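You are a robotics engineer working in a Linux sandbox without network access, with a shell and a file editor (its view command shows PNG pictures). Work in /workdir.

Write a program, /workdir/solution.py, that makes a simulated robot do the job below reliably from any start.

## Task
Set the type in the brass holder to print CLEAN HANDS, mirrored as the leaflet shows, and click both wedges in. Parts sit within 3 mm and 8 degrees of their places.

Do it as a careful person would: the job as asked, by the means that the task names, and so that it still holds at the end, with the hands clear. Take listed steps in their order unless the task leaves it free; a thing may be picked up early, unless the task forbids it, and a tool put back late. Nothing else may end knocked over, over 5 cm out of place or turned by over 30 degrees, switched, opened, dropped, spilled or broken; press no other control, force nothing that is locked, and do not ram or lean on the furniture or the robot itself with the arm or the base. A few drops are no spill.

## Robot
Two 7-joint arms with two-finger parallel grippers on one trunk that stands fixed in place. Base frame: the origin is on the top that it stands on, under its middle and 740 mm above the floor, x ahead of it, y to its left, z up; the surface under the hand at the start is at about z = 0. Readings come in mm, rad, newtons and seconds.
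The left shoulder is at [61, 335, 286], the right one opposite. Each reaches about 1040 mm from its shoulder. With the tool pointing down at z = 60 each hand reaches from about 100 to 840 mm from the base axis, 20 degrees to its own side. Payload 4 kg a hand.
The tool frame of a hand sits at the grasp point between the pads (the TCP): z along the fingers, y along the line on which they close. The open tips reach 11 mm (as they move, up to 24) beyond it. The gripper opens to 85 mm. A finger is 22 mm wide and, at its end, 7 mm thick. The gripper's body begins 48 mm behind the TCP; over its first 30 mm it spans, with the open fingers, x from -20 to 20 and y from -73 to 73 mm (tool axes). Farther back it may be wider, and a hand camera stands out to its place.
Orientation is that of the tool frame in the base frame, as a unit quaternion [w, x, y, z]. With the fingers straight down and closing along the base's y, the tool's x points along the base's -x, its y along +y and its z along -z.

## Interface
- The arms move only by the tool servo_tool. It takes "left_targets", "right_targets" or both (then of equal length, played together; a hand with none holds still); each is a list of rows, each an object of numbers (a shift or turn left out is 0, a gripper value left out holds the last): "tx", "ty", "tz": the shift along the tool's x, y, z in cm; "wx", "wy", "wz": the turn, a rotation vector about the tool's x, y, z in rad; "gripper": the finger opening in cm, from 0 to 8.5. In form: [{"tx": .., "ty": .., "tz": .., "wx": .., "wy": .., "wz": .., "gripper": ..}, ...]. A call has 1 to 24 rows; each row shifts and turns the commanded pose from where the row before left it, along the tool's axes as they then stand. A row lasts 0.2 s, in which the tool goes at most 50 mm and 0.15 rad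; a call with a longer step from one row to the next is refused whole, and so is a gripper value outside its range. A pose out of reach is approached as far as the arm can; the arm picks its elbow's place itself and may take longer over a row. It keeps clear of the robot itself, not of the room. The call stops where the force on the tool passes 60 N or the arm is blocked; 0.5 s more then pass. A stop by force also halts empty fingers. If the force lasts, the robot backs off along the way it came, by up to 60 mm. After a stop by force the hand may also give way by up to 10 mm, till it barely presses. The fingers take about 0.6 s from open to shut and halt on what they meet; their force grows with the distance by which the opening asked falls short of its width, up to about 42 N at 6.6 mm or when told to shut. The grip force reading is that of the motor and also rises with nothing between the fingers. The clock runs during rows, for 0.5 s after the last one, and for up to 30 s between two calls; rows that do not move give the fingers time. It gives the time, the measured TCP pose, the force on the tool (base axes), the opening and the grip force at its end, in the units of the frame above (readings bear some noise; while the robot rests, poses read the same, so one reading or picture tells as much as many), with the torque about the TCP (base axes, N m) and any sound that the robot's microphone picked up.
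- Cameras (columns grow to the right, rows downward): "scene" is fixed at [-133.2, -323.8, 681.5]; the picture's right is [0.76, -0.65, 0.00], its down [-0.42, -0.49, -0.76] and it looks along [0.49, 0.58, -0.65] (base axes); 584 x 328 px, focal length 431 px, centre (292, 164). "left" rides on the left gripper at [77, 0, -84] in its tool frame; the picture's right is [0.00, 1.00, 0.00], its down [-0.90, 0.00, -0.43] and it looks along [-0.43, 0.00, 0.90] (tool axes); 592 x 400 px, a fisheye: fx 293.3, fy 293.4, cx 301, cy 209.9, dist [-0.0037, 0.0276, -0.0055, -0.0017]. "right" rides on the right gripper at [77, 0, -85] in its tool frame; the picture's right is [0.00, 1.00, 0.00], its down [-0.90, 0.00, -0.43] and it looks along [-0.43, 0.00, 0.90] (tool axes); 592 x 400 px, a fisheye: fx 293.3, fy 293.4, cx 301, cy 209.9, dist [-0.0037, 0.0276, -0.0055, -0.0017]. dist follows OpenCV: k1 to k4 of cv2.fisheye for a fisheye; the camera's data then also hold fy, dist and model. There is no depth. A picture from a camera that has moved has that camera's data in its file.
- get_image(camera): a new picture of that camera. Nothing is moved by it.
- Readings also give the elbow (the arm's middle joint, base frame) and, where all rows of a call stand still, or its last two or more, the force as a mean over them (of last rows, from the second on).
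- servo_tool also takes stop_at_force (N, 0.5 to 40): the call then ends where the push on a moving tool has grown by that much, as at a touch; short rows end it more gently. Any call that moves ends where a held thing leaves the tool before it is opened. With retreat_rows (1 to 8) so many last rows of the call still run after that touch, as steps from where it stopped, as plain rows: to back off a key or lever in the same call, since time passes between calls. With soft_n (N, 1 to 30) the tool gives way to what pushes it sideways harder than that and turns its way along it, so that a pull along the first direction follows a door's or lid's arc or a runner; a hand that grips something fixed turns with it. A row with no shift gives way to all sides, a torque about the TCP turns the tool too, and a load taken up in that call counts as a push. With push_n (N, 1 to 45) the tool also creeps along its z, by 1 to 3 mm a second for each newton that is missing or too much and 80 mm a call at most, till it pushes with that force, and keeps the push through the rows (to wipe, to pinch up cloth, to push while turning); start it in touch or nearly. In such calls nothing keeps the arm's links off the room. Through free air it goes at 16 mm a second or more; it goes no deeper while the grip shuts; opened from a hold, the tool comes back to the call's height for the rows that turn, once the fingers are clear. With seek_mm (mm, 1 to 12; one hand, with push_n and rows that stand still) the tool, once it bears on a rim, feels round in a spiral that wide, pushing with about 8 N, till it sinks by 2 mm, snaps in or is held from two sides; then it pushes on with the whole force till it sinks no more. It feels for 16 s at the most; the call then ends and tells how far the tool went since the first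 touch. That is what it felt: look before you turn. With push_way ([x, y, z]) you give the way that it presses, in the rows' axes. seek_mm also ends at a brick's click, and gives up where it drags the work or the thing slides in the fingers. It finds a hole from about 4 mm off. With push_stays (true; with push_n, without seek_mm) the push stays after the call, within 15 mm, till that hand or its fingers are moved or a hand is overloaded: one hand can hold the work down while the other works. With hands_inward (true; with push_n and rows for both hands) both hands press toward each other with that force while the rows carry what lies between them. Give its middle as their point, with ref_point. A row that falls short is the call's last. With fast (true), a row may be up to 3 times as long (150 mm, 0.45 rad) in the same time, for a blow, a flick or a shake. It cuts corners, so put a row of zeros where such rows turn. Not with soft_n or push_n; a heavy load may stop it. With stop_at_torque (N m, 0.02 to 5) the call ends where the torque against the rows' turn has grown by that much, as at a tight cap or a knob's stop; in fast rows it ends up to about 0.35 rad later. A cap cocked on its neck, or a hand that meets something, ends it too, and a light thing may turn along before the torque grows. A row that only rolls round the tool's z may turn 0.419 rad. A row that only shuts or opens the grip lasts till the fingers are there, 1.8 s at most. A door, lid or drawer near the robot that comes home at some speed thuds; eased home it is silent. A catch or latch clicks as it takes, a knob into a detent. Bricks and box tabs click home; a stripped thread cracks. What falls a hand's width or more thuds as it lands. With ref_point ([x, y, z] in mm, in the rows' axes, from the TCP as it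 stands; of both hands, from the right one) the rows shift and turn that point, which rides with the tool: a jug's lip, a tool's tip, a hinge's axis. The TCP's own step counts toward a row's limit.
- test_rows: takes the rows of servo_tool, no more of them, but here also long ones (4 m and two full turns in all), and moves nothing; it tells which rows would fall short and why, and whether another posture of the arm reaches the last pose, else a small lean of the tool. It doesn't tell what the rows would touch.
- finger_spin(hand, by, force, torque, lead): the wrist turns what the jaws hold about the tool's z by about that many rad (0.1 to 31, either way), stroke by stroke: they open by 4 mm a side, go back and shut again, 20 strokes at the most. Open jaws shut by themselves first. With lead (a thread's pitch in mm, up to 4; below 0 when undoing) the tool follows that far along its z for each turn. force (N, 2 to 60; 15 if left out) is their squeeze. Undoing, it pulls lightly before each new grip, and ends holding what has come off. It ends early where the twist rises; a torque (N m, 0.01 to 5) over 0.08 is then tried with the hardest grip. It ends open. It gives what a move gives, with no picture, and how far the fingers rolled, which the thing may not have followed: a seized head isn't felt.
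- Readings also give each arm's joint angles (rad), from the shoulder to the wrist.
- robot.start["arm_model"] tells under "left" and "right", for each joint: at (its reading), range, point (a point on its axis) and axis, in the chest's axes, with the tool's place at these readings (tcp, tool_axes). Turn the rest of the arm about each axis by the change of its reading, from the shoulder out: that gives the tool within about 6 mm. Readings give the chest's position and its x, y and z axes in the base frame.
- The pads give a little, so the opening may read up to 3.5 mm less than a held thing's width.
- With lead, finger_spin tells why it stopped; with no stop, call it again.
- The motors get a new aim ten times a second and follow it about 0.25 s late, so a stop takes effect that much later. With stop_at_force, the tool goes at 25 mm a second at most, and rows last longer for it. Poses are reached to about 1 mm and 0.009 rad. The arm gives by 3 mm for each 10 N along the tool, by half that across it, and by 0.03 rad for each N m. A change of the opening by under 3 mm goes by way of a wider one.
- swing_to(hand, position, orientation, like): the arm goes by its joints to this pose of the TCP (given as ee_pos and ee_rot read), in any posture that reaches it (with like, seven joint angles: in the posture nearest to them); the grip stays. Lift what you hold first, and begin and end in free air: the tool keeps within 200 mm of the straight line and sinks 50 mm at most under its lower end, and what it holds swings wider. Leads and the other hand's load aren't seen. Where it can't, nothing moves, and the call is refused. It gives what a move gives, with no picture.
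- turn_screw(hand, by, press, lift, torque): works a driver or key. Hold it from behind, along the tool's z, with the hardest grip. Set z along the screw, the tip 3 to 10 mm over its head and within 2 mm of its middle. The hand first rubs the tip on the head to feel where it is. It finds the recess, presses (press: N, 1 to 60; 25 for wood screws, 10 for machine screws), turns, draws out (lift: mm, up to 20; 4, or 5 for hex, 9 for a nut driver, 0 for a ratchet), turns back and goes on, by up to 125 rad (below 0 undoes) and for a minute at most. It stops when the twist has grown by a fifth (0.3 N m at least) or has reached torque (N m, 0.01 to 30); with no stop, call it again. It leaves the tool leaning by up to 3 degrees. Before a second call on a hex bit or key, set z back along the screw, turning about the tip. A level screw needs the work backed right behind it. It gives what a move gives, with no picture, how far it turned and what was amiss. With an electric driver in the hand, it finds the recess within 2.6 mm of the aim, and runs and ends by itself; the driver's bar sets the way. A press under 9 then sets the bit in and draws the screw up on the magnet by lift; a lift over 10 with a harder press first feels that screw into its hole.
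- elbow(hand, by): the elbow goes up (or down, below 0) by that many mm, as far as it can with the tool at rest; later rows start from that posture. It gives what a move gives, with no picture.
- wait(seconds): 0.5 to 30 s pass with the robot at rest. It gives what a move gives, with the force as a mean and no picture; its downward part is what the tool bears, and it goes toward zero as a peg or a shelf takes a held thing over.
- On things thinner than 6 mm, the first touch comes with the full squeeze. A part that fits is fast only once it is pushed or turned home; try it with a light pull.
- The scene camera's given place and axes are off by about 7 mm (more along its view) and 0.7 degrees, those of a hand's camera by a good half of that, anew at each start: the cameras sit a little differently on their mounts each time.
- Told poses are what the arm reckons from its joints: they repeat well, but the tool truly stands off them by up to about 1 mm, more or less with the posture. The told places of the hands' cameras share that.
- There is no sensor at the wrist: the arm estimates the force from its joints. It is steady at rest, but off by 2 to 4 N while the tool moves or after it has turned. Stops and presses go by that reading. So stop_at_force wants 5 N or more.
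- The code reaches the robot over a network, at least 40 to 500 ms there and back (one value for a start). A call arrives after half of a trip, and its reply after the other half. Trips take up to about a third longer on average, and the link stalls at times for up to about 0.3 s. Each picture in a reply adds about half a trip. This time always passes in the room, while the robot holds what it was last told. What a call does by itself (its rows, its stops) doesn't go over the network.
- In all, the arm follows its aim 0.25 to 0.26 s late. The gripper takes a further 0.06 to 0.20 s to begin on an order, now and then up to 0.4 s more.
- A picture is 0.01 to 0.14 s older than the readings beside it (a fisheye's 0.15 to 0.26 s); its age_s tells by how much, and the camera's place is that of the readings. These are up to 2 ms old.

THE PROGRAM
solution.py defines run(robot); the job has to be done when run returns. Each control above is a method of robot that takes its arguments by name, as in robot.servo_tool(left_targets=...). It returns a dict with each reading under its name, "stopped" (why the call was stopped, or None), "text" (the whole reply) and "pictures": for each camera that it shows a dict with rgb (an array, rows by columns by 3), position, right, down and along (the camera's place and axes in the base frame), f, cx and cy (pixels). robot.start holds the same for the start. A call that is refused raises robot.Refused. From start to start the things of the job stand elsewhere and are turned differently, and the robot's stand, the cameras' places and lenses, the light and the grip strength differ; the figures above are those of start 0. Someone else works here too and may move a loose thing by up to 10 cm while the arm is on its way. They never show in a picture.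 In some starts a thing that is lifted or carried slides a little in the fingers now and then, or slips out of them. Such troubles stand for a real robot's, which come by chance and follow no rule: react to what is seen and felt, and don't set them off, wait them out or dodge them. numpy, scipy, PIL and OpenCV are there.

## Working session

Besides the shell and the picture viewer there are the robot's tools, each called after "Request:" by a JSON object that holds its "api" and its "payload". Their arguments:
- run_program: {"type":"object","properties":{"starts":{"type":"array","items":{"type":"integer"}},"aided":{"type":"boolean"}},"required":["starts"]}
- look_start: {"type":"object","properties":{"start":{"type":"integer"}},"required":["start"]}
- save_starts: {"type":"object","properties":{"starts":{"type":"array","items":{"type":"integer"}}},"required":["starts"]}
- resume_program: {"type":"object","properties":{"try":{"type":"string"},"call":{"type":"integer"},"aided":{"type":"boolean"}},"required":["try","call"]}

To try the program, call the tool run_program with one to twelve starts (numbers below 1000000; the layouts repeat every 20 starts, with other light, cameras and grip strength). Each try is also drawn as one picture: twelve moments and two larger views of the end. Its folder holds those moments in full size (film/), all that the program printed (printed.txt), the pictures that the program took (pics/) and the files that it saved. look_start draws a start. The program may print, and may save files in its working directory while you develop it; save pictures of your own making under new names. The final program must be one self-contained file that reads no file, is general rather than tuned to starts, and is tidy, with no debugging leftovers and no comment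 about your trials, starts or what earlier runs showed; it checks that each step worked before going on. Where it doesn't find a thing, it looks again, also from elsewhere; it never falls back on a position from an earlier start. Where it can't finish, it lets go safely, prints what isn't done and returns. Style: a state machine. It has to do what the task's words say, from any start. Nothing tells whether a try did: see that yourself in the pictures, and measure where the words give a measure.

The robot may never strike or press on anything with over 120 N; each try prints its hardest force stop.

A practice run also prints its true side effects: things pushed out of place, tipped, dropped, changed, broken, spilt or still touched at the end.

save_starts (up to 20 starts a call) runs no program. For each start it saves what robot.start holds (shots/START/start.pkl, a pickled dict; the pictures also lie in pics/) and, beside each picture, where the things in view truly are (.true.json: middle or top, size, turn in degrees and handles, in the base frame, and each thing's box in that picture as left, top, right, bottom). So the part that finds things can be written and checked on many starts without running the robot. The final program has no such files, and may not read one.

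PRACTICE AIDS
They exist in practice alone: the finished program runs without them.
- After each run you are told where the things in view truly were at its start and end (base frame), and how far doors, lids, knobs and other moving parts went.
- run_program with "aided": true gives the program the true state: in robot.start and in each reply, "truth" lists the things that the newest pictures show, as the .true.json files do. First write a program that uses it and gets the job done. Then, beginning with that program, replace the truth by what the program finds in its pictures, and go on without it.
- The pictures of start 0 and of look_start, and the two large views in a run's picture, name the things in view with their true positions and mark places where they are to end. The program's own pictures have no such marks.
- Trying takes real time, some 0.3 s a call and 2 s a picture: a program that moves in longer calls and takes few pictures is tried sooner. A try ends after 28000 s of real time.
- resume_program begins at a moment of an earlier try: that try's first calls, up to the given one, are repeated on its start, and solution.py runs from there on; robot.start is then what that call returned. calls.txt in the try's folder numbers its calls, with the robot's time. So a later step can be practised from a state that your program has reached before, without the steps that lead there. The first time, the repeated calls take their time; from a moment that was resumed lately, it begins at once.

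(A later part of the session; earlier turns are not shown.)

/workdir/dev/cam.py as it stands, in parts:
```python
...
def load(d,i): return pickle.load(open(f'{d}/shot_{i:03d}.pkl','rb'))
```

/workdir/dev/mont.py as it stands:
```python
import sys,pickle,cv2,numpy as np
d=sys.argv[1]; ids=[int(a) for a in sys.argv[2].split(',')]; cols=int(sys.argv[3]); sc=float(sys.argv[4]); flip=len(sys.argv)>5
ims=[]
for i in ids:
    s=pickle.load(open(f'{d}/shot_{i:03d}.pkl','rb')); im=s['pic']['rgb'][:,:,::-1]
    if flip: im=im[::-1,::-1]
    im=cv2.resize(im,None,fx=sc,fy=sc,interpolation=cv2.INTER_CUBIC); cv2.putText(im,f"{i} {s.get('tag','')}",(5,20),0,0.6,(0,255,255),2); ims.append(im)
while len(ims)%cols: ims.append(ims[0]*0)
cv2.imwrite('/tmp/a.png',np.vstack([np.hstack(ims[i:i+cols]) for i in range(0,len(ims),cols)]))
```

View /tmp/a.png

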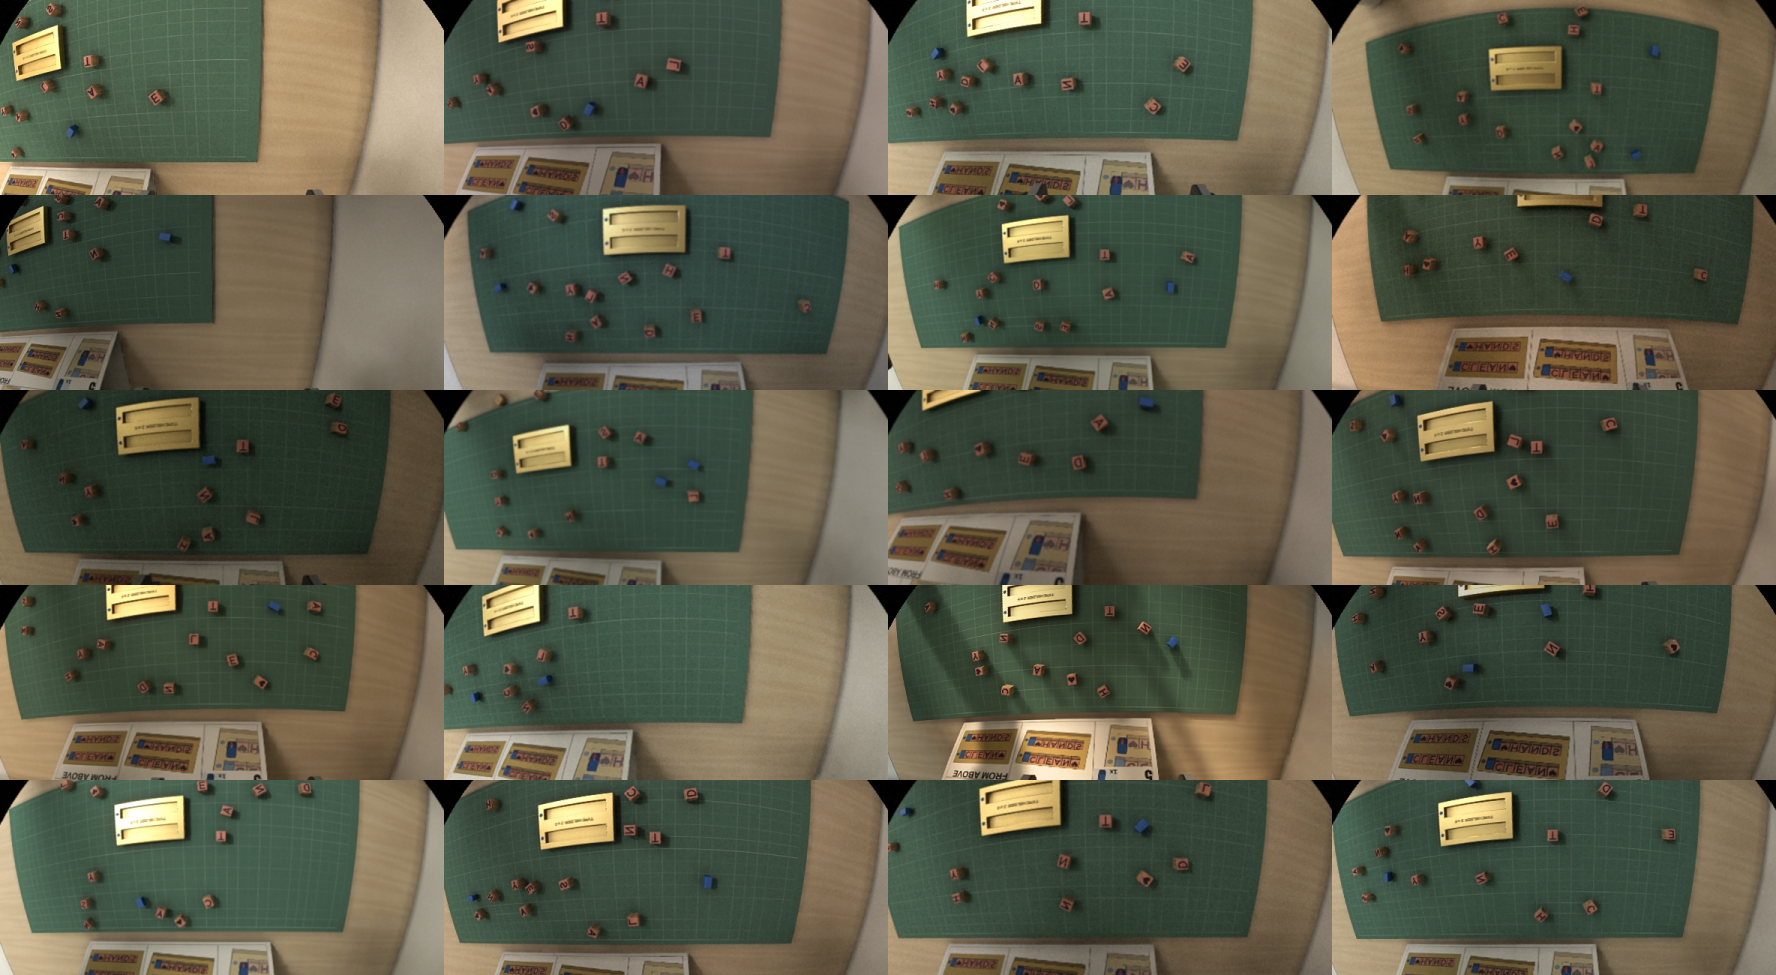

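```bash
cd /workdir; cat > dev/base.py <<'EOF'
import numpy as np, cv2, pickle, time, os
from scipy.spatial.transform import Rotation as Rot
def q2R(q): return Rot.from_quat([q[1],q[2],q[3],q[0]]).as_matrix()
DOWN=np.diag([-1.,1,-1])
def Rz(a): return Rot.from_euler('z',a,degrees=True).as_matrix()
def Ry(a): return Rot.from_euler('y',a,degrees=True).as_matrix()
def down(yaw=0,pitch=0): return Rz(yaw)@DOWN@Ry(pitch)
class Bot:
    def __init__(s,robot):
        s.r=robot; s.last=dict(robot.start); s.n=0; s.cmd={h:s.pose(h) for h in ('left','right')}
    def upd(s,rep):
        s.last.update(rep); return rep
    def pose(s,h): return np.array(s.last[h+'_ee_pos'],float),q2R(s.last[h+'_ee_rot'])
    def rows(s,p0,R0,p1,R1,step=45,rstep=0.14,grip=None):
        rv=Rot.from_matrix(R0.T@R1).as_rotvec(); d=np.array(p1,float)-p0
        n=int(max(1,np.ceil(np.linalg.norm(d)/step),np.ceil(np.linalg.norm(rv)/rstep)))
        out=[];R=R0
        for i in range(n):
            t=R.T@d/n/10; w=rv/n
            row=dict(tx=t[0],ty=t[1],tz=t[2],wx=w[0],wy=w[1],wz=w[2])
            if grip is not None: row['gripper']=grip/10
            out.append({k:float(v) for k,v in row.items()}); R=R@Rot.from_rotvec(w).as_matrix()
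        return out
    def move(s,h,p,R=None,grip=None,step=45,still=0,say=True,**kw):
        p0,R0=s.cmd[h]; p=np.array(p,float)
        if R is None: R=R0
        rows=s.rows(p0,R0,p,R,step=step,grip=grip)+[{'tx':0.0}]*still
        for i in range(0,len(rows),24):
            rep=s.upd(s.r.servo_tool(**{h+'_targets':rows[i:i+24]},**kw))
            if rep['stopped']: break
        p1,R1=s.pose(h); s.cmd[h]=(p,R)
        if rep['stopped'] or np.linalg.norm(p1-p)>6: s.cmd[h]=(p1,R1)
        extra=[l for l in rep['text'].split('\n') if not l.startswith(('left_','right_','time','chest','truth'))]
        if say or extra: print('move',h[0],np.round(p,1),'err',np.round(p1-p,1),np.round(np.degrees(Rot.from_matrix(R1@R.T).as_rotvec()),1),'F',rep.get(h+'_wrist_force'),'w',rep.get(h+'_width'),rep.get(h+'_grasp_force'),'t',rep['time'],rep['stopped'] or '',extra)
        return rep
    def by(s,h,d,**kw): return s.move(h,s.cmd[h][0]+d,**kw)
    def grip(s,h,w):
        rep=s.upd(s.r.servo_tool(**{h+'_targets':[{'gripper':w/10}]}))
        print('grip',w,'->',rep[h+'_width'],rep[h+'_grasp_force'],rep[h+'_ee_pos'],rep['stopped'] or '')
    def shot(s,cam,tag=''):
        rep=s.r.get_image(camera=cam); s.upd(rep)
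        d=dict(s.last); d['pic']=rep['pictures'][cam]; d.pop('pictures',None); d['cam']=cam; d['tag']=tag
        pickle.dump(d,open(f'shot_{s.n:03d}.pkl','wb')); s.n+=1
        return d['pic']
EOF
cat > dev/e3.py <<'EOF'
def run(robot):
    b=Bot(robot); truth=robot.start['truth']; L='left'
    b.move('right',[350,-350,300],down(-90))
    b.move(L,[400,300,200],down(-90))
    def turn_to(p,yaw,**kw):
        b.move(L,(b.cmd[L][0]+p)/2,down(-170),say=False); b.move(L,p,down(yaw),say=False,**kw)
    def near(x,y): return min(truth,key=lambda t:np.hypot(t['centre'][0]-x,t['centre'][1]-y))
    def tell(x,y):
        print('   TRUE',[(t['name'][:8],t['centre'],t['yaw'],t['tilt']) for t in b.last['truth'] if np.hypot(t['centre'][0]-304,t['centre'][1]-134)<62])
    # many views of one block and one wedge
    for x,y in ((416,57),(255,-83)):
        c=np.array(near(x,y)['centre'])
        for yaw,back,z in ((-70,0,62),(-130,-15,62),(-200,-15,62),(-270,0,62)):
            R=down(yaw); b.move(L,np.array([c[0],c[1],z])-R[:,0]*back,R,still=2,say=False); b.shot(L,'multi')
    items=[(416,57),(232,100),(392,265),(411,376),(419,-85),(398,4),(255,-83)]
    for i,(x,y) in enumerate(items):
        t=near(x,y); c=np.array(t['centre'])+[0,1.2,0]; wedge='wedge' in t['name']
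        yaw=(t['yaw']+250)%180-250
        R=down(yaw); off=5.7 if wedge else 3.7; depth=6.5 if wedge else 9
        top=t['foot_top_z'][1]; half=10 if wedge else 12
        g=np.array([c[0],c[1],top+24.3-depth])-R[:,0]*off
        turn_to(g+[0,0,30],yaw,grip=32)
        b.move(L,g,step=15,still=1)
        if i in(0,6): b.shot(L,'pregrasp')
        b.grip(L,0)
        b.by(L,[0,0,40],still=1); b.shot(L,'held')
        X=48.3 if wedge else -47.1+16*i+1.5
        zc=24.3-depth+2*half
        h=np.array([324.1,135.2-X-off,22+zc+3])
        b.move(L,h+[0,0,15],down(-90),say=False)
        b.move(L,h,still=2); b.shot(L,'hover')
        if i==0:
            for dx in (1,2,-1,-2,3):
                b.move(L,h+[dx,0,0],say=False); b.by(L,[0,0,-12],step=3,stop_at_force=6); b.move(L,h+[dx,0,0],say=False); 
            b.move(L,h,still=2); b.shot(L,'hover'); tell(0,0)
        b.by(L,[0,0,-12],step=3,stop_at_force=8)
        if not wedge: b.by(L,[0,2.5,0],still=2)
        b.by(L,[0,0,-6],step=1,stop_at_force=8)
        b.shot(L,'down'); tell(0,0)
        if wedge:
            for f in (10,20,30):
                b.by(L,[0,0,0],still=6,push_n=f)
            b.shot(L,'down'); tell(0,0)
        b.grip(L,26)
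        b.by(L,[0,0,40],still=1); b.shot(L,'after'); tell(0,0)
EOF
cat dev/base.py dev/e3.py > solution.py
```

```text
(no output)
```

Request:
{"api": "run_program", "payload": {"starts": [0], "aided": true}}

```text
start 0: the program ran to its end; ended at 191 s after 152 calls; force stops 0; side effects: none; picture: runs/005_start0/film.png
truly, at the start (base frame, mm): heart type block middle [499.0, -5.0, 18.0], turned -143.0 degrees; letter n type block middle [232.0, 100.0, 18.0], turned 33.0 degrees; letter a type block middle [392.0, 265.0, 18.0], turned -63.0 degrees; letter e type block middle [411.0, 376.0, 18.0], turned -57.0 degrees; letter l type block middle [368.0, 157.0, 18.0], turned -53.0 degrees; letter c type block middle [228.0, 399.0, 18.0], turned -32.0 degrees; letter s type block middle [234.0, 189.0, 18.0], turned -53.0 degrees; letter d type block middle [170.0, 182.0, 12.0], turned -170.0 degrees; letter n type block middle [419.0, -85.0, 18.0], turned 162.0 degrees; letter a type block middle [416.0, 57.0, 18.0], turned -128.0 degrees; letter h type block middle [173.0, 50.0, 12.0], turned -86.0 degrees; heart type block middle [170.0, 6.0, 9.0], turned 101.0 degrees; locking wedge middle [459.0, 197.0, 16.0], turned -132.0 degrees; locking wedge middle [255.0, -83.0, 16.0], turned 134.0 degrees; letter y type block middle [398.0, 4.0, 18.0], turned -87.0 degrees; letter t type block middle [341.0, 264.0, 18.0], turned -90.0 degrees
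truly, at the end (base frame, mm): heart type block middle [499.0, -5.0, 18.0], turned -143.0 degrees; letter n type block middle [324.0, 168.0, 24.0], turned 90.0 degrees; letter a type block middle [392.0, 265.0, 18.0], turned -63.0 degrees; letter e type block middle [411.0, 376.0, 18.0], turned -57.0 degrees; letter l type block middle [368.0, 157.0, 18.0], turned -53.0 degrees; letter c type block middle [228.0, 399.0, 18.0], turned -32.0 degrees; letter s type block middle [234.0, 189.0, 18.0], turned -53.0 degrees; letter d type block middle [170.0, 182.0, 12.0], turned -170.0 degrees; letter n type block middle [419.0, -85.0, 18.0], turned 162.0 degrees; letter a type block middle [416.0, 57.0, 18.0], turned -128.0 degrees; letter h type block middle [173.0, 50.0, 12.0], turned -86.0 degrees; heart type block middle [170.0, 6.0, 9.0], turned 101.0 degrees; locking wedge middle [459.0, 197.0, 16.0], turned -132.0 degrees; locking wedge middle [252.0, -83.0, 12.0], turned 149.0 degrees; letter y type block middle [324.0, 102.0, 24.0], turned -90.0 degrees; brass type holder middle [304.0, 134.0, 14.0], turned -90.0 degrees
.3 103.1] F [1.6, -0.1, 1.2] w 31.8 0.1 t 166.6  ['left hand out of reach, approached as far as the arm can: row 1 (row 1: joint 6, 7 at its end (1 is at the shoulder); short by 11.0 mm and 0.14 rad)', "left joints allow a turn about the tool's z of: [0.0, -6.283]"]
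move l [251.  -77.7  43.8] err [-1.2  0.2  0.5] [0. 0. 0.] F [0.7, 1.3, 0.5] w 31.5 0.1 t 169.7  ["left joints allow a turn about the tool's z of: [0.0, -6.283]"]
grip 0 -> 0.0 33.8 [249.9, -77.4, 44.3] 
move l [251.  -77.7  83.8] err [-1.   1.   0.9] [-0.3 -0.2 -0.2] F [1.7, -0.1, 1.2] w 0.0 33.7 t 172.7  ["left joints allow a turn about the tool's z of: [0.0, -6.283]"]
move l [324.1  81.2  77.8] err [-0.6  0.2  0.1] [-0.5 -0.  -0.5] F [1.4, 0.0, 1.5] w 0.0 33.5 t 174.8  ["left joints allow a turn about the tool's z of: [0.349, -6.283]"]
move l [324.1  81.2  62.8] err [-0.1 -0.1  0.3] [-0.5 -0.  -0. ] F [-0.4, 0.6, 1.5] w 0.0 34.1 t 176.2  ["left joints allow a turn about the tool's z of: [0.349, -6.283]"]
move l [324.1  81.2  50.8] err [-0.2  0.1  0. ] [-0.5 -0.  -0. ] F [0.3, -0.9, 0.8] w 0.0 33.6 t 178.1  ["left joints allow a turn about the tool's z of: [0.349, -6.283]"]
move l [324.1  81.2  44.8] err [-0.2  0.2  0.8] [-0.5 -0.  -0.2] F [1.0, 0.0, 1.7] w 0.0 32.2 t 180.1  ["left joints allow a turn about the tool's z of: [0.349, -6.283]"]
   TRUE [('letter n', [324.0, 168.0, 24.0], 90.0, 0), ('letter y', [324.0, 102.0, 24.0], -90.0, 0), ('brass ty', [304.0, 134.0, 14.0], -90.0, 0)]
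move l [324.1  81.2  44.8] err [-0.2  0.2  0.7] [-0.5 -0.  -0.2] F [-0.7, 1.9, 9.9] w 0.0 32.0 t 182.6  ["left joints allow a turn about the tool's z of: [0.349, -6.283]"]
move l [324.1  81.2  44.8] err [-0.2  0.2  0.7] [-0.6 -0.  -0.2] F [-1.2, 3.6, 19.5] w 0.0 32.2 t 184.8  ["left joints allow a turn about the tool's z of: [0.349, -6.283]"]
move l [324.1  81.2  44.8] err [-0.2  0.2  0.7] [-0.7 -0.1 -0.2] F [-2.8, 5.7, 29.2] w 0.0 32.1 t 187.0  ["left joints allow a turn about the tool's z of: [0.349, -6.283]"]
   TRUE [('letter n', [324.0, 168.0, 24.0], 90.0, 0), ('letter y', [324.0, 102.0, 24.0], -90.0, 0), ('brass ty', [304.0, 134.0, 14.0], -90.0, 0)]
grip 26 -> 25.9 0.0 [323.9, 81.4, 45.7] 
move l [324.1  81.2  84.8] err [ -0.6   0.5 -12.2] [-0.3 -0.3 -0.2] F [1.0, -0.8, -2.2] w 25.9 0.0 t 190.4  ["left joints allow a turn about the tool's z of: [0.349, -6.283]"]
   TRUE [('letter n', [324.0, 168.0, 24.0], 90.0, 0), ('letter y', [324.0, 102.0, 24.0], -90.0, 0), ('brass ty', [304.0, 134.0, 14.0], -90.0, 0)]
```

```bash
cd /workdir; d=$(ls -d runs/* | tail -1); echo $d; cut -c1-300 $d/printed.txt | grep -v TRUE | head -60
```

```text
runs/005_start0
move r [ 350. -350.  300.] err [-0.5 -0.5  0.3] [ 0.1 -0.2 -0.2] F [-1.5, -3.5, 1.1] w 85.0 0.1 t 3.2  ["right joints allow a turn about the tool's z of: [4.538, -1.396]"]
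move l [400. 300. 200.] err [-0.2 -0.5  0.3] [-0.2 -0.  -0.2] F [-0.6, -0.6, -0.5] w 85.0 0.0 t 6.4  ["left joints allow a turn about the tool's z of: [4.887, -2.793]"]
move l [416.  57.  62.] err [0. 0. 0.] [-0.2  0.1 -0. ] F [-1.4, -1.0, -0.5] w 85.0 0.1 t 8.9  ["left joints allow a turn about the tool's z of: [6.283, -1.396]"]
move l [425.6  68.5  62. ] err [ 0.2 -0.4  0.7] [-0.3  0.1  0.1] F [-2.7, -3.6, -0.9] w 85.0 0.0 t 12.1  ["left joints allow a turn about the tool's z of: [5.585, -2.618]"]
move l [430.1  51.9  62. ] err [ 0.1 -0.5  0.4] [0.  0.1 0.2] F [-1.5, -1.3, -0.7] w 85.0 0.1 t 15.4  ["left joints allow a turn about the tool's z of: [4.363, -3.665]"]
move l [416.  57.  62.] err [ 0.1 -0.6  0. ] [-0.2 -0.  -0.1] F [-1.6, -1.9, -0.9] w 85.0 0.2 t 18.7  ["left joints allow a turn about the tool's z of: [3.142, -4.887]"]
move l [255. -83.  62.] err [ 0.  -0.7  0.6] [-0.1  0.2  0.3] F [1.0, 1.1, 1.7] w 85.0 0.0 t 24.3  ["left joints allow a turn about the tool's z of: [0.873, -6.283]"]
move l [264.6 -71.5  62. ] err [-1.  -1.   0.1] [-0.1 -0.   6.7] F [1.9, 1.0, 1.9] w 85.0 0.1 t 27.8  ['left hand out of reach, approached as far as the arm can: row 8 (row 8: joint 6, 7 at its end (1 is at the shoulder); short by 1.0 mm and 0.122 rad)', "left joints allow a turn about the tool's z 
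move l [269.1 -88.1  62. ] err [-5.5 15.5  0.3] [-0.3 -0.1 76.7] F [1.9, 1.2, 1.5] w 85.0 0.0 t 29.2  ['left hand out of reach, approached as far as the arm can: row 1 (row 1: joint 6, 7 at its end (1 is at the shoulder); short by 2.0 mm and 0.14 rad)', "left joints allow a turn about the tool's z o
move l [255. -83.  62.] err [ 8.5 10.4  0.3] [-3.000e-01  1.000e-01  1.467e+02] F [2.0, 1.4, 1.7] w 85.0 0.0 t 30.5  ['left hand out of reach, approached as far as the arm can: row 1 (row 1: joint 6, 7 at its end (1 is at the shoulder); short by 1.0 mm and 0.14 rad)', "left joints allow a turn about
move l [338.6  -8.7  68.8] err [-75.1 -63.9  -6.5] [-0.2 -0.1 46.7] F [1.8, 1.7, 1.9] w 85.0 0.1 t 31.9  ['left hand out of reach, approached as far as the arm can: row 1 (row 1: joint 6, 7 at its end (1 is at the shoulder); short by 16.0 mm and 0.14 rad)', "left joints allow a turn about the tool's
move l [413.7  55.3  75.3] err [-147.4 -125.   -13.8] [0.2 0.1 5.2] F [1.2, 1.4, 1.6] w 31.5 0.0 t 33.3  ['left hand out of reach, approached as far as the arm can: row 1 (row 1: joint 6, 7 at its end (1 is at the shoulder); short by 36.0 mm and 0.017 rad)', "left joints allow a turn about the tool'
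move l [413.7  55.3  45.3] err [-142.5 -118.    14.7] [-0.1 -0.1  0.4] F [1.0, 1.4, 1.2] w 31.5 0.0 t 34.3  ['left hand out of reach, approached as far as the arm can: row 1 (row 1: joint 7 at its end (1 is at the shoulder); short by 7.0 mm and 0.017 rad)', "left joints allow a turn about the tool's
grip 0 -> 0.0 33.5 [271.1, -62.8, 59.9] 
move l [271.2 -62.7 100. ] err [ 0.2 -0.3  0. ] [ 0.  -0.   0.1] F [1.7, 1.8, 0.4] w 0.0 33.3 t 37.3  ["left joints allow a turn about the tool's z of: [0.0, -6.283]"]
move l [324.1 177.1  79.3] err [0.3 0.1 0.3] [-0.   0.2 -0.2] F [1.9, 0.7, 1.0] w 0.0 33.9 t 39.6  ["left joints allow a turn about the tool's z of: [0.349, -6.283]"]
move l [324.1 177.1  64.3] err [ 0.  -0.7  0.5] [ 0.2  0.2 -0.3] F [1.4, 1.3, 0.8] w 0.0 33.9 t 41.0  ["left joints allow a turn about the tool's z of: [0.349, -6.283]"]
move l [325.1 177.1  64.3] err [0.1 0.1 0.7] [ 0.2  0.1 -0.3] F [2.5, 1.4, 1.1] w 0.0 34.0 t 42.3  ["left joints allow a turn about the tool's z of: [0.349, -6.283]"]
move l [325.1 177.1  52.3] err [ 0.  -0.8  0.4] [ 0.2  0.2 -0.2] F [-1.7, 1.5, -0.2] w 0.0 33.7 t 43.9  ["left joints allow a turn about the tool's z of: [0.349, -6.283]"]
move l [325.1 177.1  64.3] err [-0.1 -0.9  1. ] [ 0.2  0.1 -0.3] F [-1.1, -0.2, -0.4] w 0.0 33.5 t 44.8  ["left joints allow a turn about the tool's z of: [0.349, -6.283]"]
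move l [326.1 177.1  64.3] err [ 0.3 -0.6  0.7] [ 0.2  0.2 -0.3] F [-0.9, 0.8, -0.2] w 0.0 33.4 t 45.8  ["left joints allow a turn about the tool's z of: [0.349, -6.283]"]
move l [326.1 177.1  52.3] err [-0.3 -0.3  0.6] [ 0.2  0.2 -0.3] F [-0.1, 0.0, 1.4] w 0.0 33.4 t 47.4  ["left joints allow a turn about the tool's z of: [0.349, -6.283]"]
move l [326.1 177.1  64.3] err [-0.1 -0.3  0.5] [ 0.3  0.2 -0.3] F [1.3, -1.1, -1.6] w 0.0 34.0 t 48.3  ["left joints allow a turn about the tool's z of: [0.349, -6.283]"]
move l [323.1 177.1  64.3] err [ 0.4 -0.7  0.1] [ 0.2  0.1 -0.3] F [0.7, -1.2, 0.4] w 0.0 33.3 t 49.3  ["left joints allow a turn about the tool's z of: [0.349, -6.283]"]
move l [323.1 177.1  52.3] err [ 0.2 -0.6  0.8] [ 0.2  0.2 -0.3] F [-1.5, 0.4, -0.8] w 0.0 33.9 t 50.9  ["left joints allow a turn about the tool's z of: [0.349, -6.283]"]
move l [323.1 177.1  64.3] err [ 0.  -0.3  0.7] [ 0.2  0.1 -0.3] F [0.5, 0.5, 0.2] w 0.0 33.5 t 51.8  ["left joints allow a turn about the tool's z of: [0.349, -6.283]"]
move l [322.1 177.1  64.3] err [-0.6 -0.4  0.2] [ 0.2  0.1 -0.3] F [0.2, 0.0, -0.5] w 0.0 34.0 t 52.8  ["left joints allow a turn about the tool's z of: [0.349, -6.283]"]
move l [322.1 177.1  52.3] err [ 0.1 -0.4  0.4] [ 0.2  0.2 -0.3] F [0.1, -1.5, -0.4] w 0.0 33.6 t 54.3  ["left joints allow a turn about the tool's z of: [0.349, -6.283]"]
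move l [322.1 177.1  64.3] err [ 0.2 -0.7  0.6] [ 0.2  0.1 -0.3] F [-1.9, -0.7, -1.3] w 0.0 33.6 t 55.3  ["left joints allow a turn about the tool's z of: [0.349, -6.283]"]
move l [327.1 177.1  64.3] err [ 0.  -0.2  0. ] [ 0.2  0.2 -0.3] F [-1.6, -0.6, -0.6] w 0.0 33.6 t 56.3  ["left joints allow a turn about the tool's z of: [0.349, -6.283]"]
move l [327.1 177.1  52.3] err [ 0.3 -0.4  0.5] [ 0.2  0.2 -0.3] F [-0.1, 0.1, 1.2] w 0.0 34.0 t 57.8  ["left joints allow a turn about the tool's z of: [0.349, -6.283]"]
move l [327.1 177.1  64.3] err [ 0.  -0.4  0.5] [ 0.2  0.1 -0.3] F [0.9, 0.7, -1.1] w 0.0 34.0 t 58.8  ["left joints allow a turn about the tool's z of: [0.349, -6.283]"]
move l [324.1 177.1  64.3] err [ 0.  -0.7  0.1] [ 0.2  0.1 -0.3] F [1.9, -0.6, -1.4] w 0.0 33.6 t 60.2  ["left joints allow a turn about the tool's z of: [0.349, -6.283]"]
move l [324.1 177.1  52.3] err [ 0.3 -1.   0.9] [ 0.2  0.2 -0.3] F [-1.1, 1.5, 1.7] w 0.0 33.7 t 62.1  ["left joints allow a turn about the tool's z of: [0.349, -6.283]"]
move l [324.1 179.6  52.3] err [-0.1 -0.5  1. ] [ 0.2  0.2 -0.3] F [-0.6, 0.3, 1.4] w 0.0 33.7 t 63.5  ["left joints allow a turn about the tool's z of: [0.349, -6.283]"]
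move l [324.1 179.6  46.3] err [ 0.5 -0.7  0.7] [ 0.2  0.2 -0.3] F [-0.6, -0.2, 0.1] w 0.0 33.8 t 65.4  ["left joints allow a turn about the tool's z of: [0.349, -6.283]"]
grip 26 -> 25.9 0.2 [324.6, 178.9, 47.1] 
move l [324.1 179.6  86.3] err [ 0.3 -0.3  0.9] [ 0.2  0.1 -0.3] F [-1.0, 0.3, -0.6] w 25.9 0.0 t 68.4  ["left joints allow a turn about the tool's z of: [0.349, -6.283]"]
move l [276.5 139.4  80.8] err [26.1 22.5  3.5] [ 0.2 -0.1 45.9] F [0.0, 1.8, -1.3] w 25.9 0.1 t 70.7  ['left hand out of reach, approached as far as the arm can: row 5 (row 5: joint 6, 7 at its end (1 is at the shoulder); short by 4.0 mm and 0.105 rad)', "left joints allow a turn about the tool's z
move l [228.9  99.2  75.3] err [14.8 14.   2.3] [ 0.1 -0.6  5.6] F [0.4, 1.3, -0.6] w 31.8 0.0 t 72.1  ['left hand out of reach, approached as far as the arm can: row 3 (row 3: joint 6, 7 at its end (1 is at the shoulder); short by 20.0 mm and 0.087 rad)', "left joints allow a turn about the tool's 
move l [228.9  99.2  45.3] err [0.1 0.  0.1] [-0.   0.1  0. ] F [-1.3, 0.9, -0.4] w 31.8 0.1 t 73.6  ["left joints allow a turn about the tool's z of: [0.0, -6.283]"]
grip 0 -> 18.5 41.8 [229.0, 99.2, 45.7] 
move l [228.9  99.2  85.3] err [-0.5  0.2  0.1] [-0.2  0.2 -0.4] F [-0.2, 0.4, -0.7] w 18.5 41.6 t 76.2  ["left joints allow a turn about the tool's z of: [0.0, -6.283]"]
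move l [324.1 161.1  79.3] err [ 0.7  0.2 -0.7] [-0.2  0.2 -0.2] F [-1.3, 0.2, 0.6] w 17.8 41.7 t 78.7  ["left joints allow a turn about the tool's z of: [0.349, -6.283]"]
move l [324.1 161.1  64.3] err [-0.1 -0.1 -0.3] [-0.2  0.1 -0.3] F [-0.9, 0.9, -0.8] w 17.8 41.6 t 80.1  ["left joints allow a turn about the tool's z of: [0.349, -6.283]"]
move l [324.1 161.1  52.3] err [ 0.6 -0.3  0.1] [-0.2 -0.2 -0.3] F [5.0, -0.8, 1.3] w 17.8 41.7 t 82.1  ["left joints allow a turn about the tool's z of: [0.349, -6.283]"]
move l [324.1 163.6  52.3] err [ 0.7 -0.3 -0.3] [-0.2 -0.1 -0.3] F [3.2, -0.4, 1.3] w 17.8 42.0 t 83.5  ["left joints allow a turn about the tool's z of: [0.349, -6.283]"]
move l [324.1 163.6  46.3] err [ 0.7 -0.1  5.3] [-0.2 -0.1 -0.3] F [-0.4, 0.6, 0.2] w 17.8 42.5 t 85.5 stopped in row 5 (left hand): the force on the tool changed by as much as was asked; the commanded pose now lies on the row's line, as far along as the tool got ["left joints allow a turn about the
grip 26 -> 25.9 0.0 [324.2, 163.3, 51.6] 
move l [324.8 163.5  91.6] err [-0.8 -0.3  0.4] [0.1 0.1 0.2] F [-0.8, -1.1, -1.8] w 25.9 0.0 t 88.4  ["left joints allow a turn about the tool's z of: [0.349, -6.283]"]
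move l [357.6 216.5  83.4] err [-23.9 -37.6   5.1] [-0.   0.2 55.6] F [-0.6, 0.3, -0.4] w 25.9 0.1 t 90.7  ['left hand out of reach, approached as far as the arm can: row 4 (row 4: joint 6, 7 at its end (1 is at the shoulder); short by 7.0 mm and 0.14 rad)', "left joints allow a turn about the tool'
move l [390.3 269.5  75.3] err [-57.4 -90.   13.8] [  0.2   0.  128.1] F [0.0, 0.1, -1.0] w 31.8 0.1 t 92.1  ['left hand out of reach, approached as far as the arm can: row 1 (row 1: joint 6, 7 at its end (1 is at the shoulder); short by 7.0 mm and 0.122 rad)', "left joints allow a turn about the to
move l [390.3 269.5  45.3] err [-56.7 -87.8  42.8] [-0.1  0.1  0.2] F [-0.1, -0.9, -0.1] w 31.8 0.1 t 93.1  ['left hand out of reach, approached as far as the arm can: row 1 (row 1: joint 6, 7 at its end (1 is at the shoulder); short by 12.0 mm and 0.0 rad)', "left joints allow a turn about the tool
grip 0 -> 0.0 33.7 [333.4, 181.7, 87.9] 
move l [333.6 181.7 128.1] err [-0.8  0.6 -0.3] [ 0.  -0.7  0.3] F [-0.7, -0.3, -0.8] w 0.0 33.7 t 95.6  ["left joints allow a turn about the tool's z of: [0.0, -6.283]"]
move l [324.1 145.1  79.3] err [ 0.   0.2 -0.1] [ 0.2 -0.3  0.3] F [-0.2, 0.2, 0.0] w 0.0 33.9 t 97.6  ["left joints allow a turn about the tool's z of: [0.349, -6.283]"]
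move l [324.1 145.1  64.3] err [-0.5  0.  -0.4] [ 0.  -0.3  0.2] F [0.2, 0.5, -0.8] w 0.0 33.7 t 98.9  ["left joints allow a turn about the tool's z of: [0.349, -6.283]"]
move l [324.1 145.1  52.3] err [-0.2 -0.3 -0.5] [ 0.  -0.2  0.2] F [-0.2, 0.2, -0.4] w 0.0 34.1 t 100.9  ["left joints allow a turn about the tool's z of: [0.349, -6.283]"]
move l [324.1 147.6  52.3] err [-0.4  0.3 -0.2] [ 0.  -0.3  0.2] F [0.3, -1.6, -0.4] w 0.0 33.9 t 102.2  ["left joints allow a turn about the tool's z of: [0.349, -6.283]"]
move l [324.1 147.6  46.3] err [-0.3  0.6 -0.4] [ 0.  -0.3  0.2] F [-1.0, 1.0, 1.5] w 0.0 33.4 t 104.2  ["left joints allow a turn about the tool's z of: [0.349, -6.283]"]
```

```bash
cd /workdir; python3 -c "
import pickle,glob
for f in sorted(glob.glob('runs/005_start0/shot*')):
    s=pickle.load(open(f,'rb')); print(f[-7:-4],s['tag'],round(s['left_width'],1),end=' | ')
print()
for s in range(20):
    d=pickle.load(open(f'shots/{s}/start.pkl','rb')); print(s,d['left_ee_pos'][:2],d['left_joint angles'],d['right_ee_pos'][:2],d['right_joint angles'])
"; python3 dev/mont.py runs/005_start0 14,15,16,17 2 1.6
```

```text
000 multi 85.0 | 001 multi 85.0 | 002 multi 85.0 | 003 multi 85.0 | 004 multi 85.0 | 005 multi 85.0 | 006 multi 85.0 | 007 multi 85.0 | 008 pregrasp 31.5 | 009 held 0.0 | 010 hover 0.0 | 011 hover 0.0 | 012 down 0.0 | 013 after 25.9 | 014 held 18.5 | 015 hover 17.8 | 016 down 17.8 | 017 after 25.9 | 018 held 0.0 | 019 hover 0.0 | 020 down 0.0 | 021 after 25.9 | 022 held 0.0 | 023 hover 0.0 | 024 down 0.0 | 025 after 25.9 | 026 held 0.0 | 027 hover 0.0 | 028 down 0.0 | 029 after 25.9 | 030 held 17.8 | 031 hover 17.8 | 032 down 17.8 | 033 after 25.9 | 034 pregrasp 31.5 | 035 held 0.0 | 036 hover 0.0 | 037 down 0.0 | 038 down 0.0 | 039 after 25.9 | 
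0 [434.4, 483.1] [0.176, 0.325, 0.759, 1.719, -0.237, 1.192, -2.498] [375.5, -11.7] [0.773, 0.33, -0.019, 1.37, 0.005, 1.442, 2.351]
1 [479.5, 256.0] [-0.202, 0.368, -0.524, 1.599, 0.194, 1.225, 2.782] [451.5, -86.1] [0.25, 0.422, -0.468, 1.412, 0.19, 1.353, 2.417]
2 [478.2, 258.6] [-0.513, 0.531, -1.054, 1.623, 0.48, 1.272, 2.515] [432.3, -157.1] [-0.119, 0.349, -0.768, 1.552, 0.244, 1.344, 2.464]
3 [363.0, 97.9] [0.374, 0.187, -0.34, 1.538, 0.063, 1.429, 2.424] [502.5, -205.0] [-0.258, 0.555, -0.857, 1.52, 0.431, 1.265, 2.487]
4 [435.8, 507.4] [-0.028, 0.286, 0.557, 1.583, -0.155, 1.314, -2.536] [376.1, 2.2] [0.796, 0.394, -0.016, 1.508, 0.007, 1.239, 2.328]
5 [424.5, 177.9] [-0.278, 0.349, -0.922, 1.606, 0.286, 1.33, 2.457] [399.2, -228.9] [-0.649, 0.365, -1.248, 1.763, 0.361, 1.276, 2.456]
6 [421.1, 183.3] [-0.031, 0.229, -0.531, 1.527, 0.117, 1.415, 2.637] [429.5, -163.8] [-0.094, 0.349, -0.703, 1.651, 0.239, 1.23, 2.482]
7 [452.0, 84.5] [0.262, 0.426, -0.452, 1.428, 0.187, 1.33, 2.419] [479.1, -257.3] [-0.578, 0.602, -1.234, 1.585, 0.576, 1.37, 2.423]
8 [418.8, 191.4] [-0.106, 0.279, -0.607, 1.717, 0.173, 1.197, 2.597] [426.9, -170.3] [-0.169, 0.325, -0.784, 1.59, 0.234, 1.325, 2.498]
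9 [397.3, 232.5] [2.314, -0.613, 1.361, 1.691, 0.597, 1.592, 2.155] [433.8, -151.6] [-0.023, 0.379, -0.644, 1.665, 0.243, 1.178, 2.461]
10 [482.4, 248.8] [-0.354, 0.449, -0.799, 1.595, 0.335, 1.241, 2.637] [452.8, -78.7] [0.333, 0.405, -0.361, 1.339, 0.14, 1.422, 2.456]
11 [417.5, 193.2] [-0.103, 0.267, -0.593, 1.712, 0.159, 1.21, 2.611] [433.5, -153.8] [-0.11, 0.33, -0.775, 1.44, 0.23, 1.464, 2.478]
12 [437.6, 141.4] [0.079, 0.323, -0.532, 1.494, 0.166, 1.37, 2.52] [500.4, -211.5] [-0.3, 0.527, -0.911, 1.457, 0.417, 1.361, 2.51]
13 [475.8, 410.5] [0.278, 0.342, 0.653, 1.623, -0.218, 1.251, -2.726] [375.7, -24.0] [0.714, 0.34, -0.075, 1.534, 0.026, 1.269, 2.351]
14 [429.3, 164.8] [-0.215, 0.351, -0.888, 1.527, 0.274, 1.395, 2.449] [454.9, -296.7] [-0.778, 0.73, -1.525, 1.684, 0.737, 1.457, 2.309]
15 [454.3, 67.3] [0.335, 0.457, -0.389, 1.428, 0.175, 1.292, 2.407] [367.7, -276.2] [2.047, -0.562, 1.25, 1.805, 0.531, 1.538, 2.272]
16 [425.0, 174.9] [0.047, 0.244, -0.454, 1.543, 0.108, 1.381, 2.63] [491.4, -230.9] [-0.38, 0.501, -0.96, 1.482, 0.412, 1.372, 2.543]
17 [419.5, 188.7] [-0.08, 0.257, -0.578, 1.658, 0.147, 1.269, 2.616] [412.8, -202.8] [-0.546, 0.372, -1.264, 1.525, 0.354, 1.501, 2.421]
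18 [442.8, 125.0] [0.112, 0.393, -0.541, 1.576, 0.211, 1.232, 2.452] [426.4, -172.4] [-0.185, 0.325, -0.796, 1.599, 0.237, 1.318, 2.498]
19 [425.4, 175.2] [0.01, 0.267, -0.504, 1.609, 0.133, 1.3, 2.606] [437.4, -140.7] [-0.024, 0.374, -0.689, 1.557, 0.241, 1.3, 2.443]
```

View /tmp/a.png

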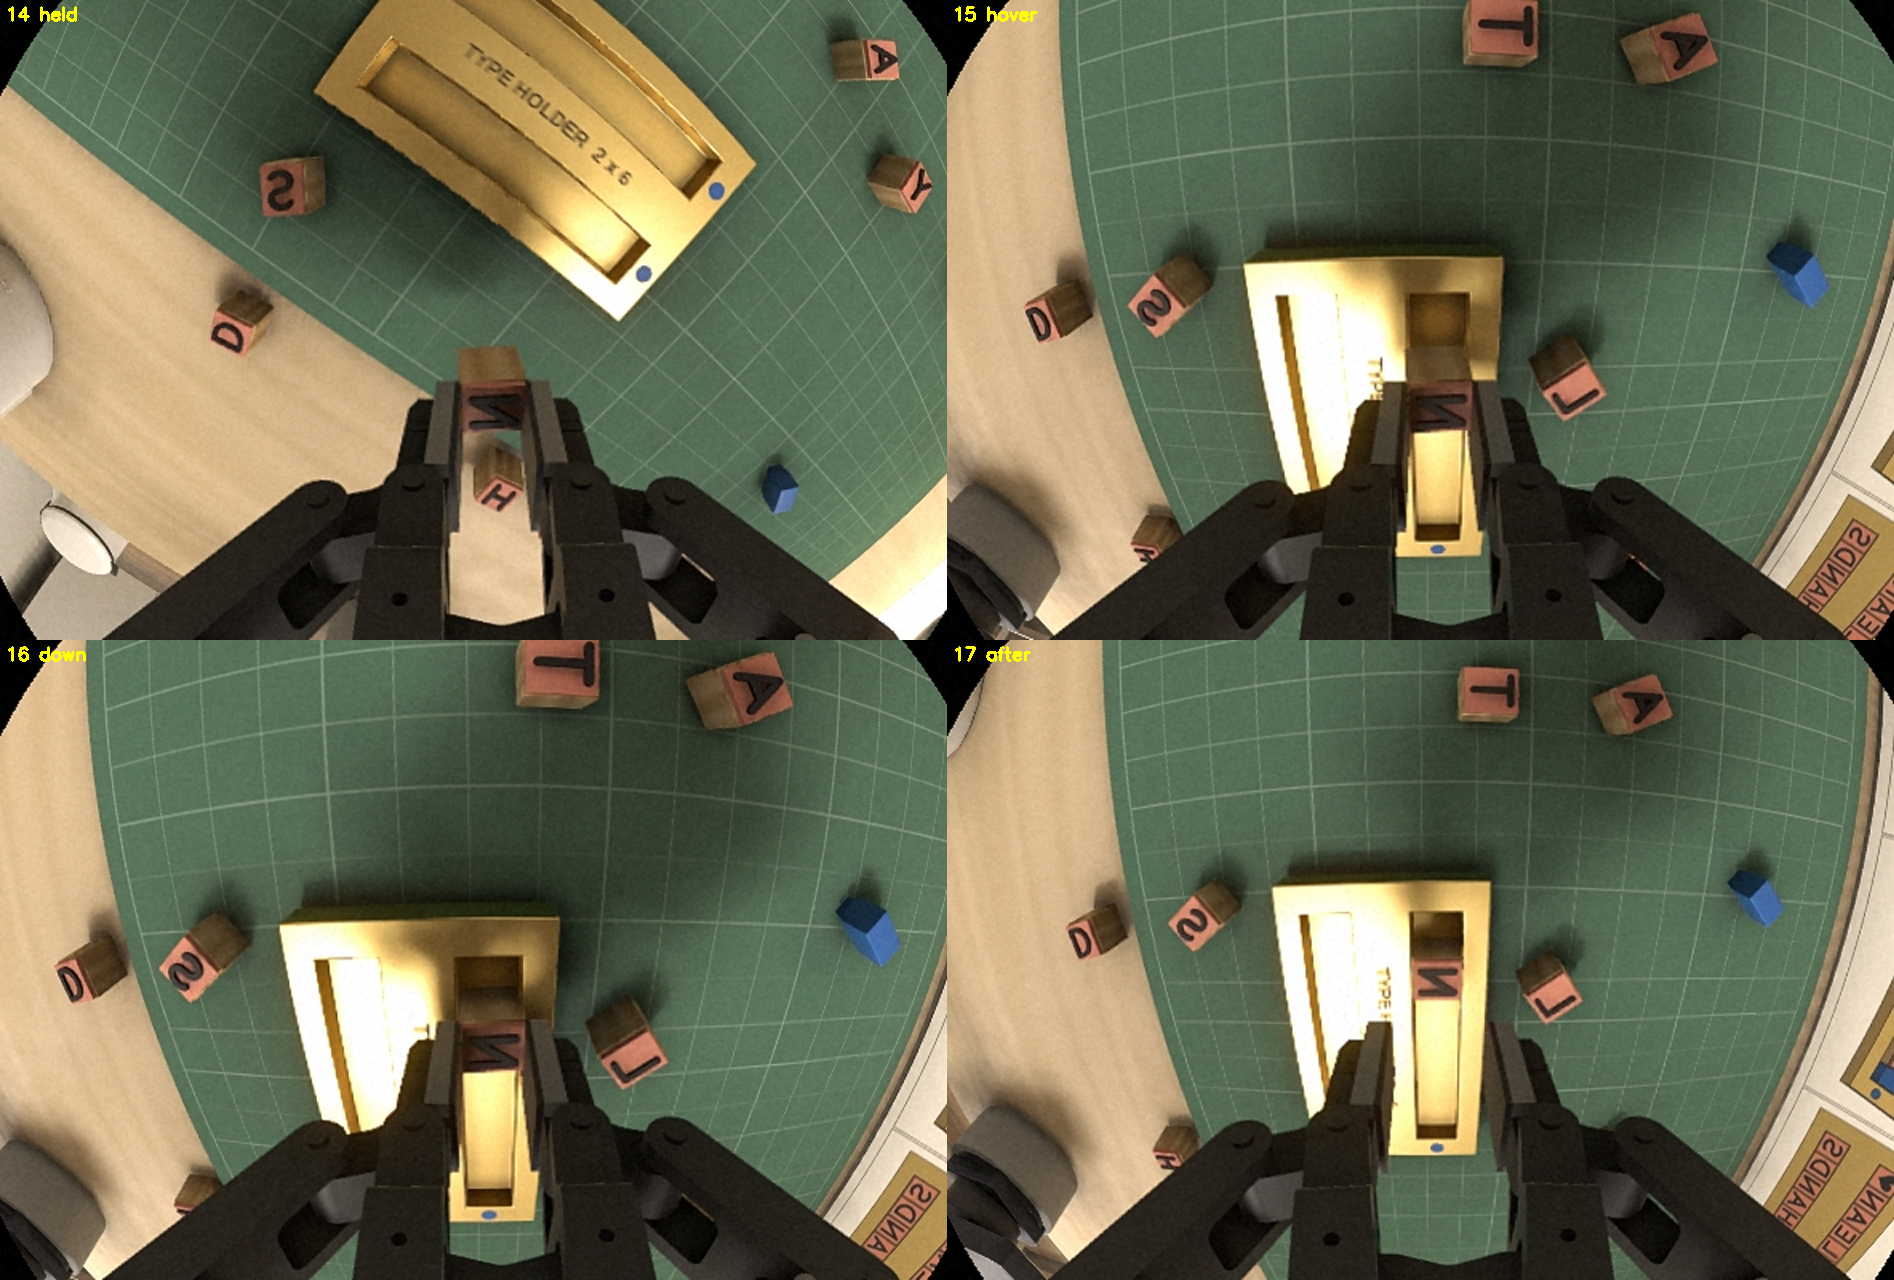

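```bash
cd /workdir; cat >> dev/base.py <<'EOF'
    def travel(s,h,p,R,grip=None,still=0,say=False):
        S=np.array([60,330 if h=='left' else -330]); p=np.array(p,float)
        def az(p,R): w=(p-R[:,2]*310)[:2]-S; return np.degrees(np.arctan2(w[1],w[0]))
        yaw=lambda R:np.degrees(np.arctan2(-R[0,1],R[1,1]))
        p0,R0=s.cmd[h]; j7=np.degrees(s.last[h+'_joint angles'][6])*(1 if h=='right' else -1)
        e=az(p0,R0)-180+j7; y0=e+(yaw(R0)-e+180)%360-180
        y1=az(p,R)+(yaw(R)-az(p,R))%360-360
        T0=Rz(-y0)@R0; rv=Rot.from_matrix(T0.T@Rz(-y1)@R).as_rotvec()
        n=int(max(1,np.ceil(np.linalg.norm(p-p0)/45),np.ceil((np.radians(abs(y1-y0))+np.linalg.norm(rv))/.14)))
        rows=[];pp,RR=p0,R0
        for i in range(1,n+1):
            q=p0+(p-p0)*i/n; Q=Rz(y0+(y1-y0)*i/n)@T0@Rot.from_rotvec(rv*i/n).as_matrix()
            rows+=s.rows(pp,RR,q,Q,step=49,rstep=.149,grip=grip); pp,RR=q,Q
        rows+=[{'tx':0.0}]*still
        for i in range(0,len(rows),24): rep=s.upd(s.r.servo_tool(**{h+'_targets':rows[i:i+24]}))
        s.cmd[h]=(p,R); p1,R1=s.pose(h)
        if np.linalg.norm(p1-p)>4 or say or rep['stopped']: print('travel',h,p.round(),(p1-p).round(1),rep['stopped'],rep[h+'_joint angles'])
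        if np.linalg.norm(p1-p)>4: s.cmd[h]=(p1,R1)
def survey(b,robot,mc):
    for h,sg in (('left',1),('right',-1)):
        like=[0,0.3,0,1.9,0,0.9,-1.57*sg]
        R=down(-90); q=Rot.from_matrix(R).as_quat(); p=np.array([380,sg*380,260.])
        t=time.time(); rep=b.upd(robot.swing_to(hand=h,position=p.tolist(),orientation=[q[3],q[0],q[1],q[2]],like=like)); b.cmd[h]=(p,R)
        print('swing',rep['time'],time.time()-t,rep[h+'_ee_pos'],rep[h+'_joint angles'])
    for h,ys in (('left',(300,150,0)),('right',(-300,-150))):
        k=0
        for y in ys:
            for x in ((70,-130),(-130,70))[k%2]:
                R=down(-90,10); cam=np.array([mc[0]+x,mc[1]+y,250.])
                b.travel(h,cam-R@[77,0,-84],R,still=1); b.shot(h,'survey')
            k+=1
        for yaw,off in ((-90,(0,30)),(-180,(25,-25)),(-270,(0,-30)),(-180,(25,25))):
            R=down(yaw); cam=np.array([mc[0]-55+off[0],mc[1]+off[1],165.])
            b.travel(h,cam-R@[77,0,-84],R,still=2); b.shot(h,'calib')
        b.travel(h,[380,380 if h=='left' else -380,260],down(-90))
def mat_centre(truth):
    for t in truth:
        if t['name'].startswith('letter y'): return np.array(t['centre'][:2])+[-39,130]
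        if t['name'].startswith('letter t'): return np.array(t['centre'][:2])+[18,-130]
EOF
sed -i "s/l.startswith(('left_','right_','time','chest','truth'))/l.startswith(('left_','right_','time','chest','truth','left joints','right joints'))/" dev/base.py
cat > dev/e4.py <<'EOF'
def run(robot):
    b=Bot(robot); truth=robot.start['truth']; L='left'; mc=mat_centre(truth)
    survey(b,robot,mc)
    if abs(robot.start['left_ee_pos'][1]-483)>2:
        for t in truth:
            if t['tilt'] or t['name'].startswith(('letter c','letter d')):
                c=np.array(t['centre']); h='left' if c[1]<60 else 'right'
                for yaw,back in ((-90,0),(-180,40),(-270,0)):
                    R=down(yaw); b.travel(h,np.array([c[0],c[1],75 if c[0]>180 else 100])-R[:,0]*back,R,still=2); b.shot(h,t['name'])
                b.move(h,[250,c[1],200],say=False)
                b.travel(h,[380,380 if h=='left' else -380,260],down(-90))
        return
    b.travel('right',[380,-150,200],down(-270,-55),grip=85)
    for yaw in (-90,-180):
        b.travel(L,[380,100,130],down(yaw),grip=30,still=2); b.shot('right','hand')
    b.travel('right',[380,-380,260],down(-90))
    def near(x,y): return min(truth,key=lambda t:np.hypot(t['centre'][0]-x,t['centre'][1]-y))
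    def tell():
        print('   TRUE',[(t['name'][7:9],t['centre'],t['yaw'],t['tilt']) for t in b.last['truth'] if np.hypot(t['centre'][0]-304,t['centre'][1]-134)<62])
    c=np.array(near(255,-83)['centre'])
    for yaw,back,z in ((-130,-15,62),(-200,-15,62),(-270,0,62),(-350,0,62)):
        R=down(yaw); b.travel(L,np.array([c[0],c[1],z])-R[:,0]*back,R,grip=85,still=2); b.shot(L,'multi')
    items=[(416,57),(232,100),(392,265),(411,376),(419,-85),(398,4),(255,-83)]
    for i,(x,y) in enumerate(items):
        t=near(x,y); c=np.array(t['centre'])+[0,1.2,0]; wedge='wedge' in t['name']
        az=np.degrees(np.arctan2(y-330,x-60)); yaw=(t['yaw']-az+270)%180-270+az
        R=down(yaw); off=5.7 if wedge else 3.7; depth=7.5 if wedge else 11
        top=t['foot_top_z'][1]; half=10 if wedge else 12
        g=np.array([c[0],c[1],top+23.7-depth])-R[:,0]*off
        b.travel(L,g+[0,0,35],R,grip=32)
        b.move(L,g,step=15,still=1,say=False)
        b.grip(L,0)
        b.by(L,[0,0,40],still=1,say=False)
        X=48.3 if wedge else -47.1+16*i+1.5
        zc=23.7-depth+2*half
        h=np.array([324.1,135.2-X-off,22+zc+3]); up=np.array([0,0,14.])
        b.travel(L,h+up+5*np.array([0,0,1]),down(-90))
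        b.move(L,h+up,still=2); b.shot(L,'hover')
        if i==0:
            for dx in (1,2,-1,-2,3,-3):
                b.move(L,h+[dx,0,0],say=False); b.by(L,[0,0,-11],step=3,stop_at_force=7); b.move(L,h+[dx,0,0],say=False)
            b.move(L,h,still=2); b.shot(L,'hover'); tell()
        b.move(L,h-[0,0,10],step=5,stop_at_force=8)
        if not wedge: b.by(L,[0,2.5,0],still=2)
        b.by(L,[0,0,-6],step=1,stop_at_force=8)
        if wedge:
            b.shot(L,'down'); tell()
            for f in (10,20,30):
                b.by(L,[0,0,0],still=6,push_n=f)
            b.shot(L,'down'); tell(); b.cmd[L]=b.pose(L)
        b.grip(L,26)
        b.by(L,[0,0,40],still=1,say=False)
        if i>4: b.shot(L,'after'); tell()
EOF
cat dev/base.py dev/e4.py > solution.py
```

```text
(no output)
```

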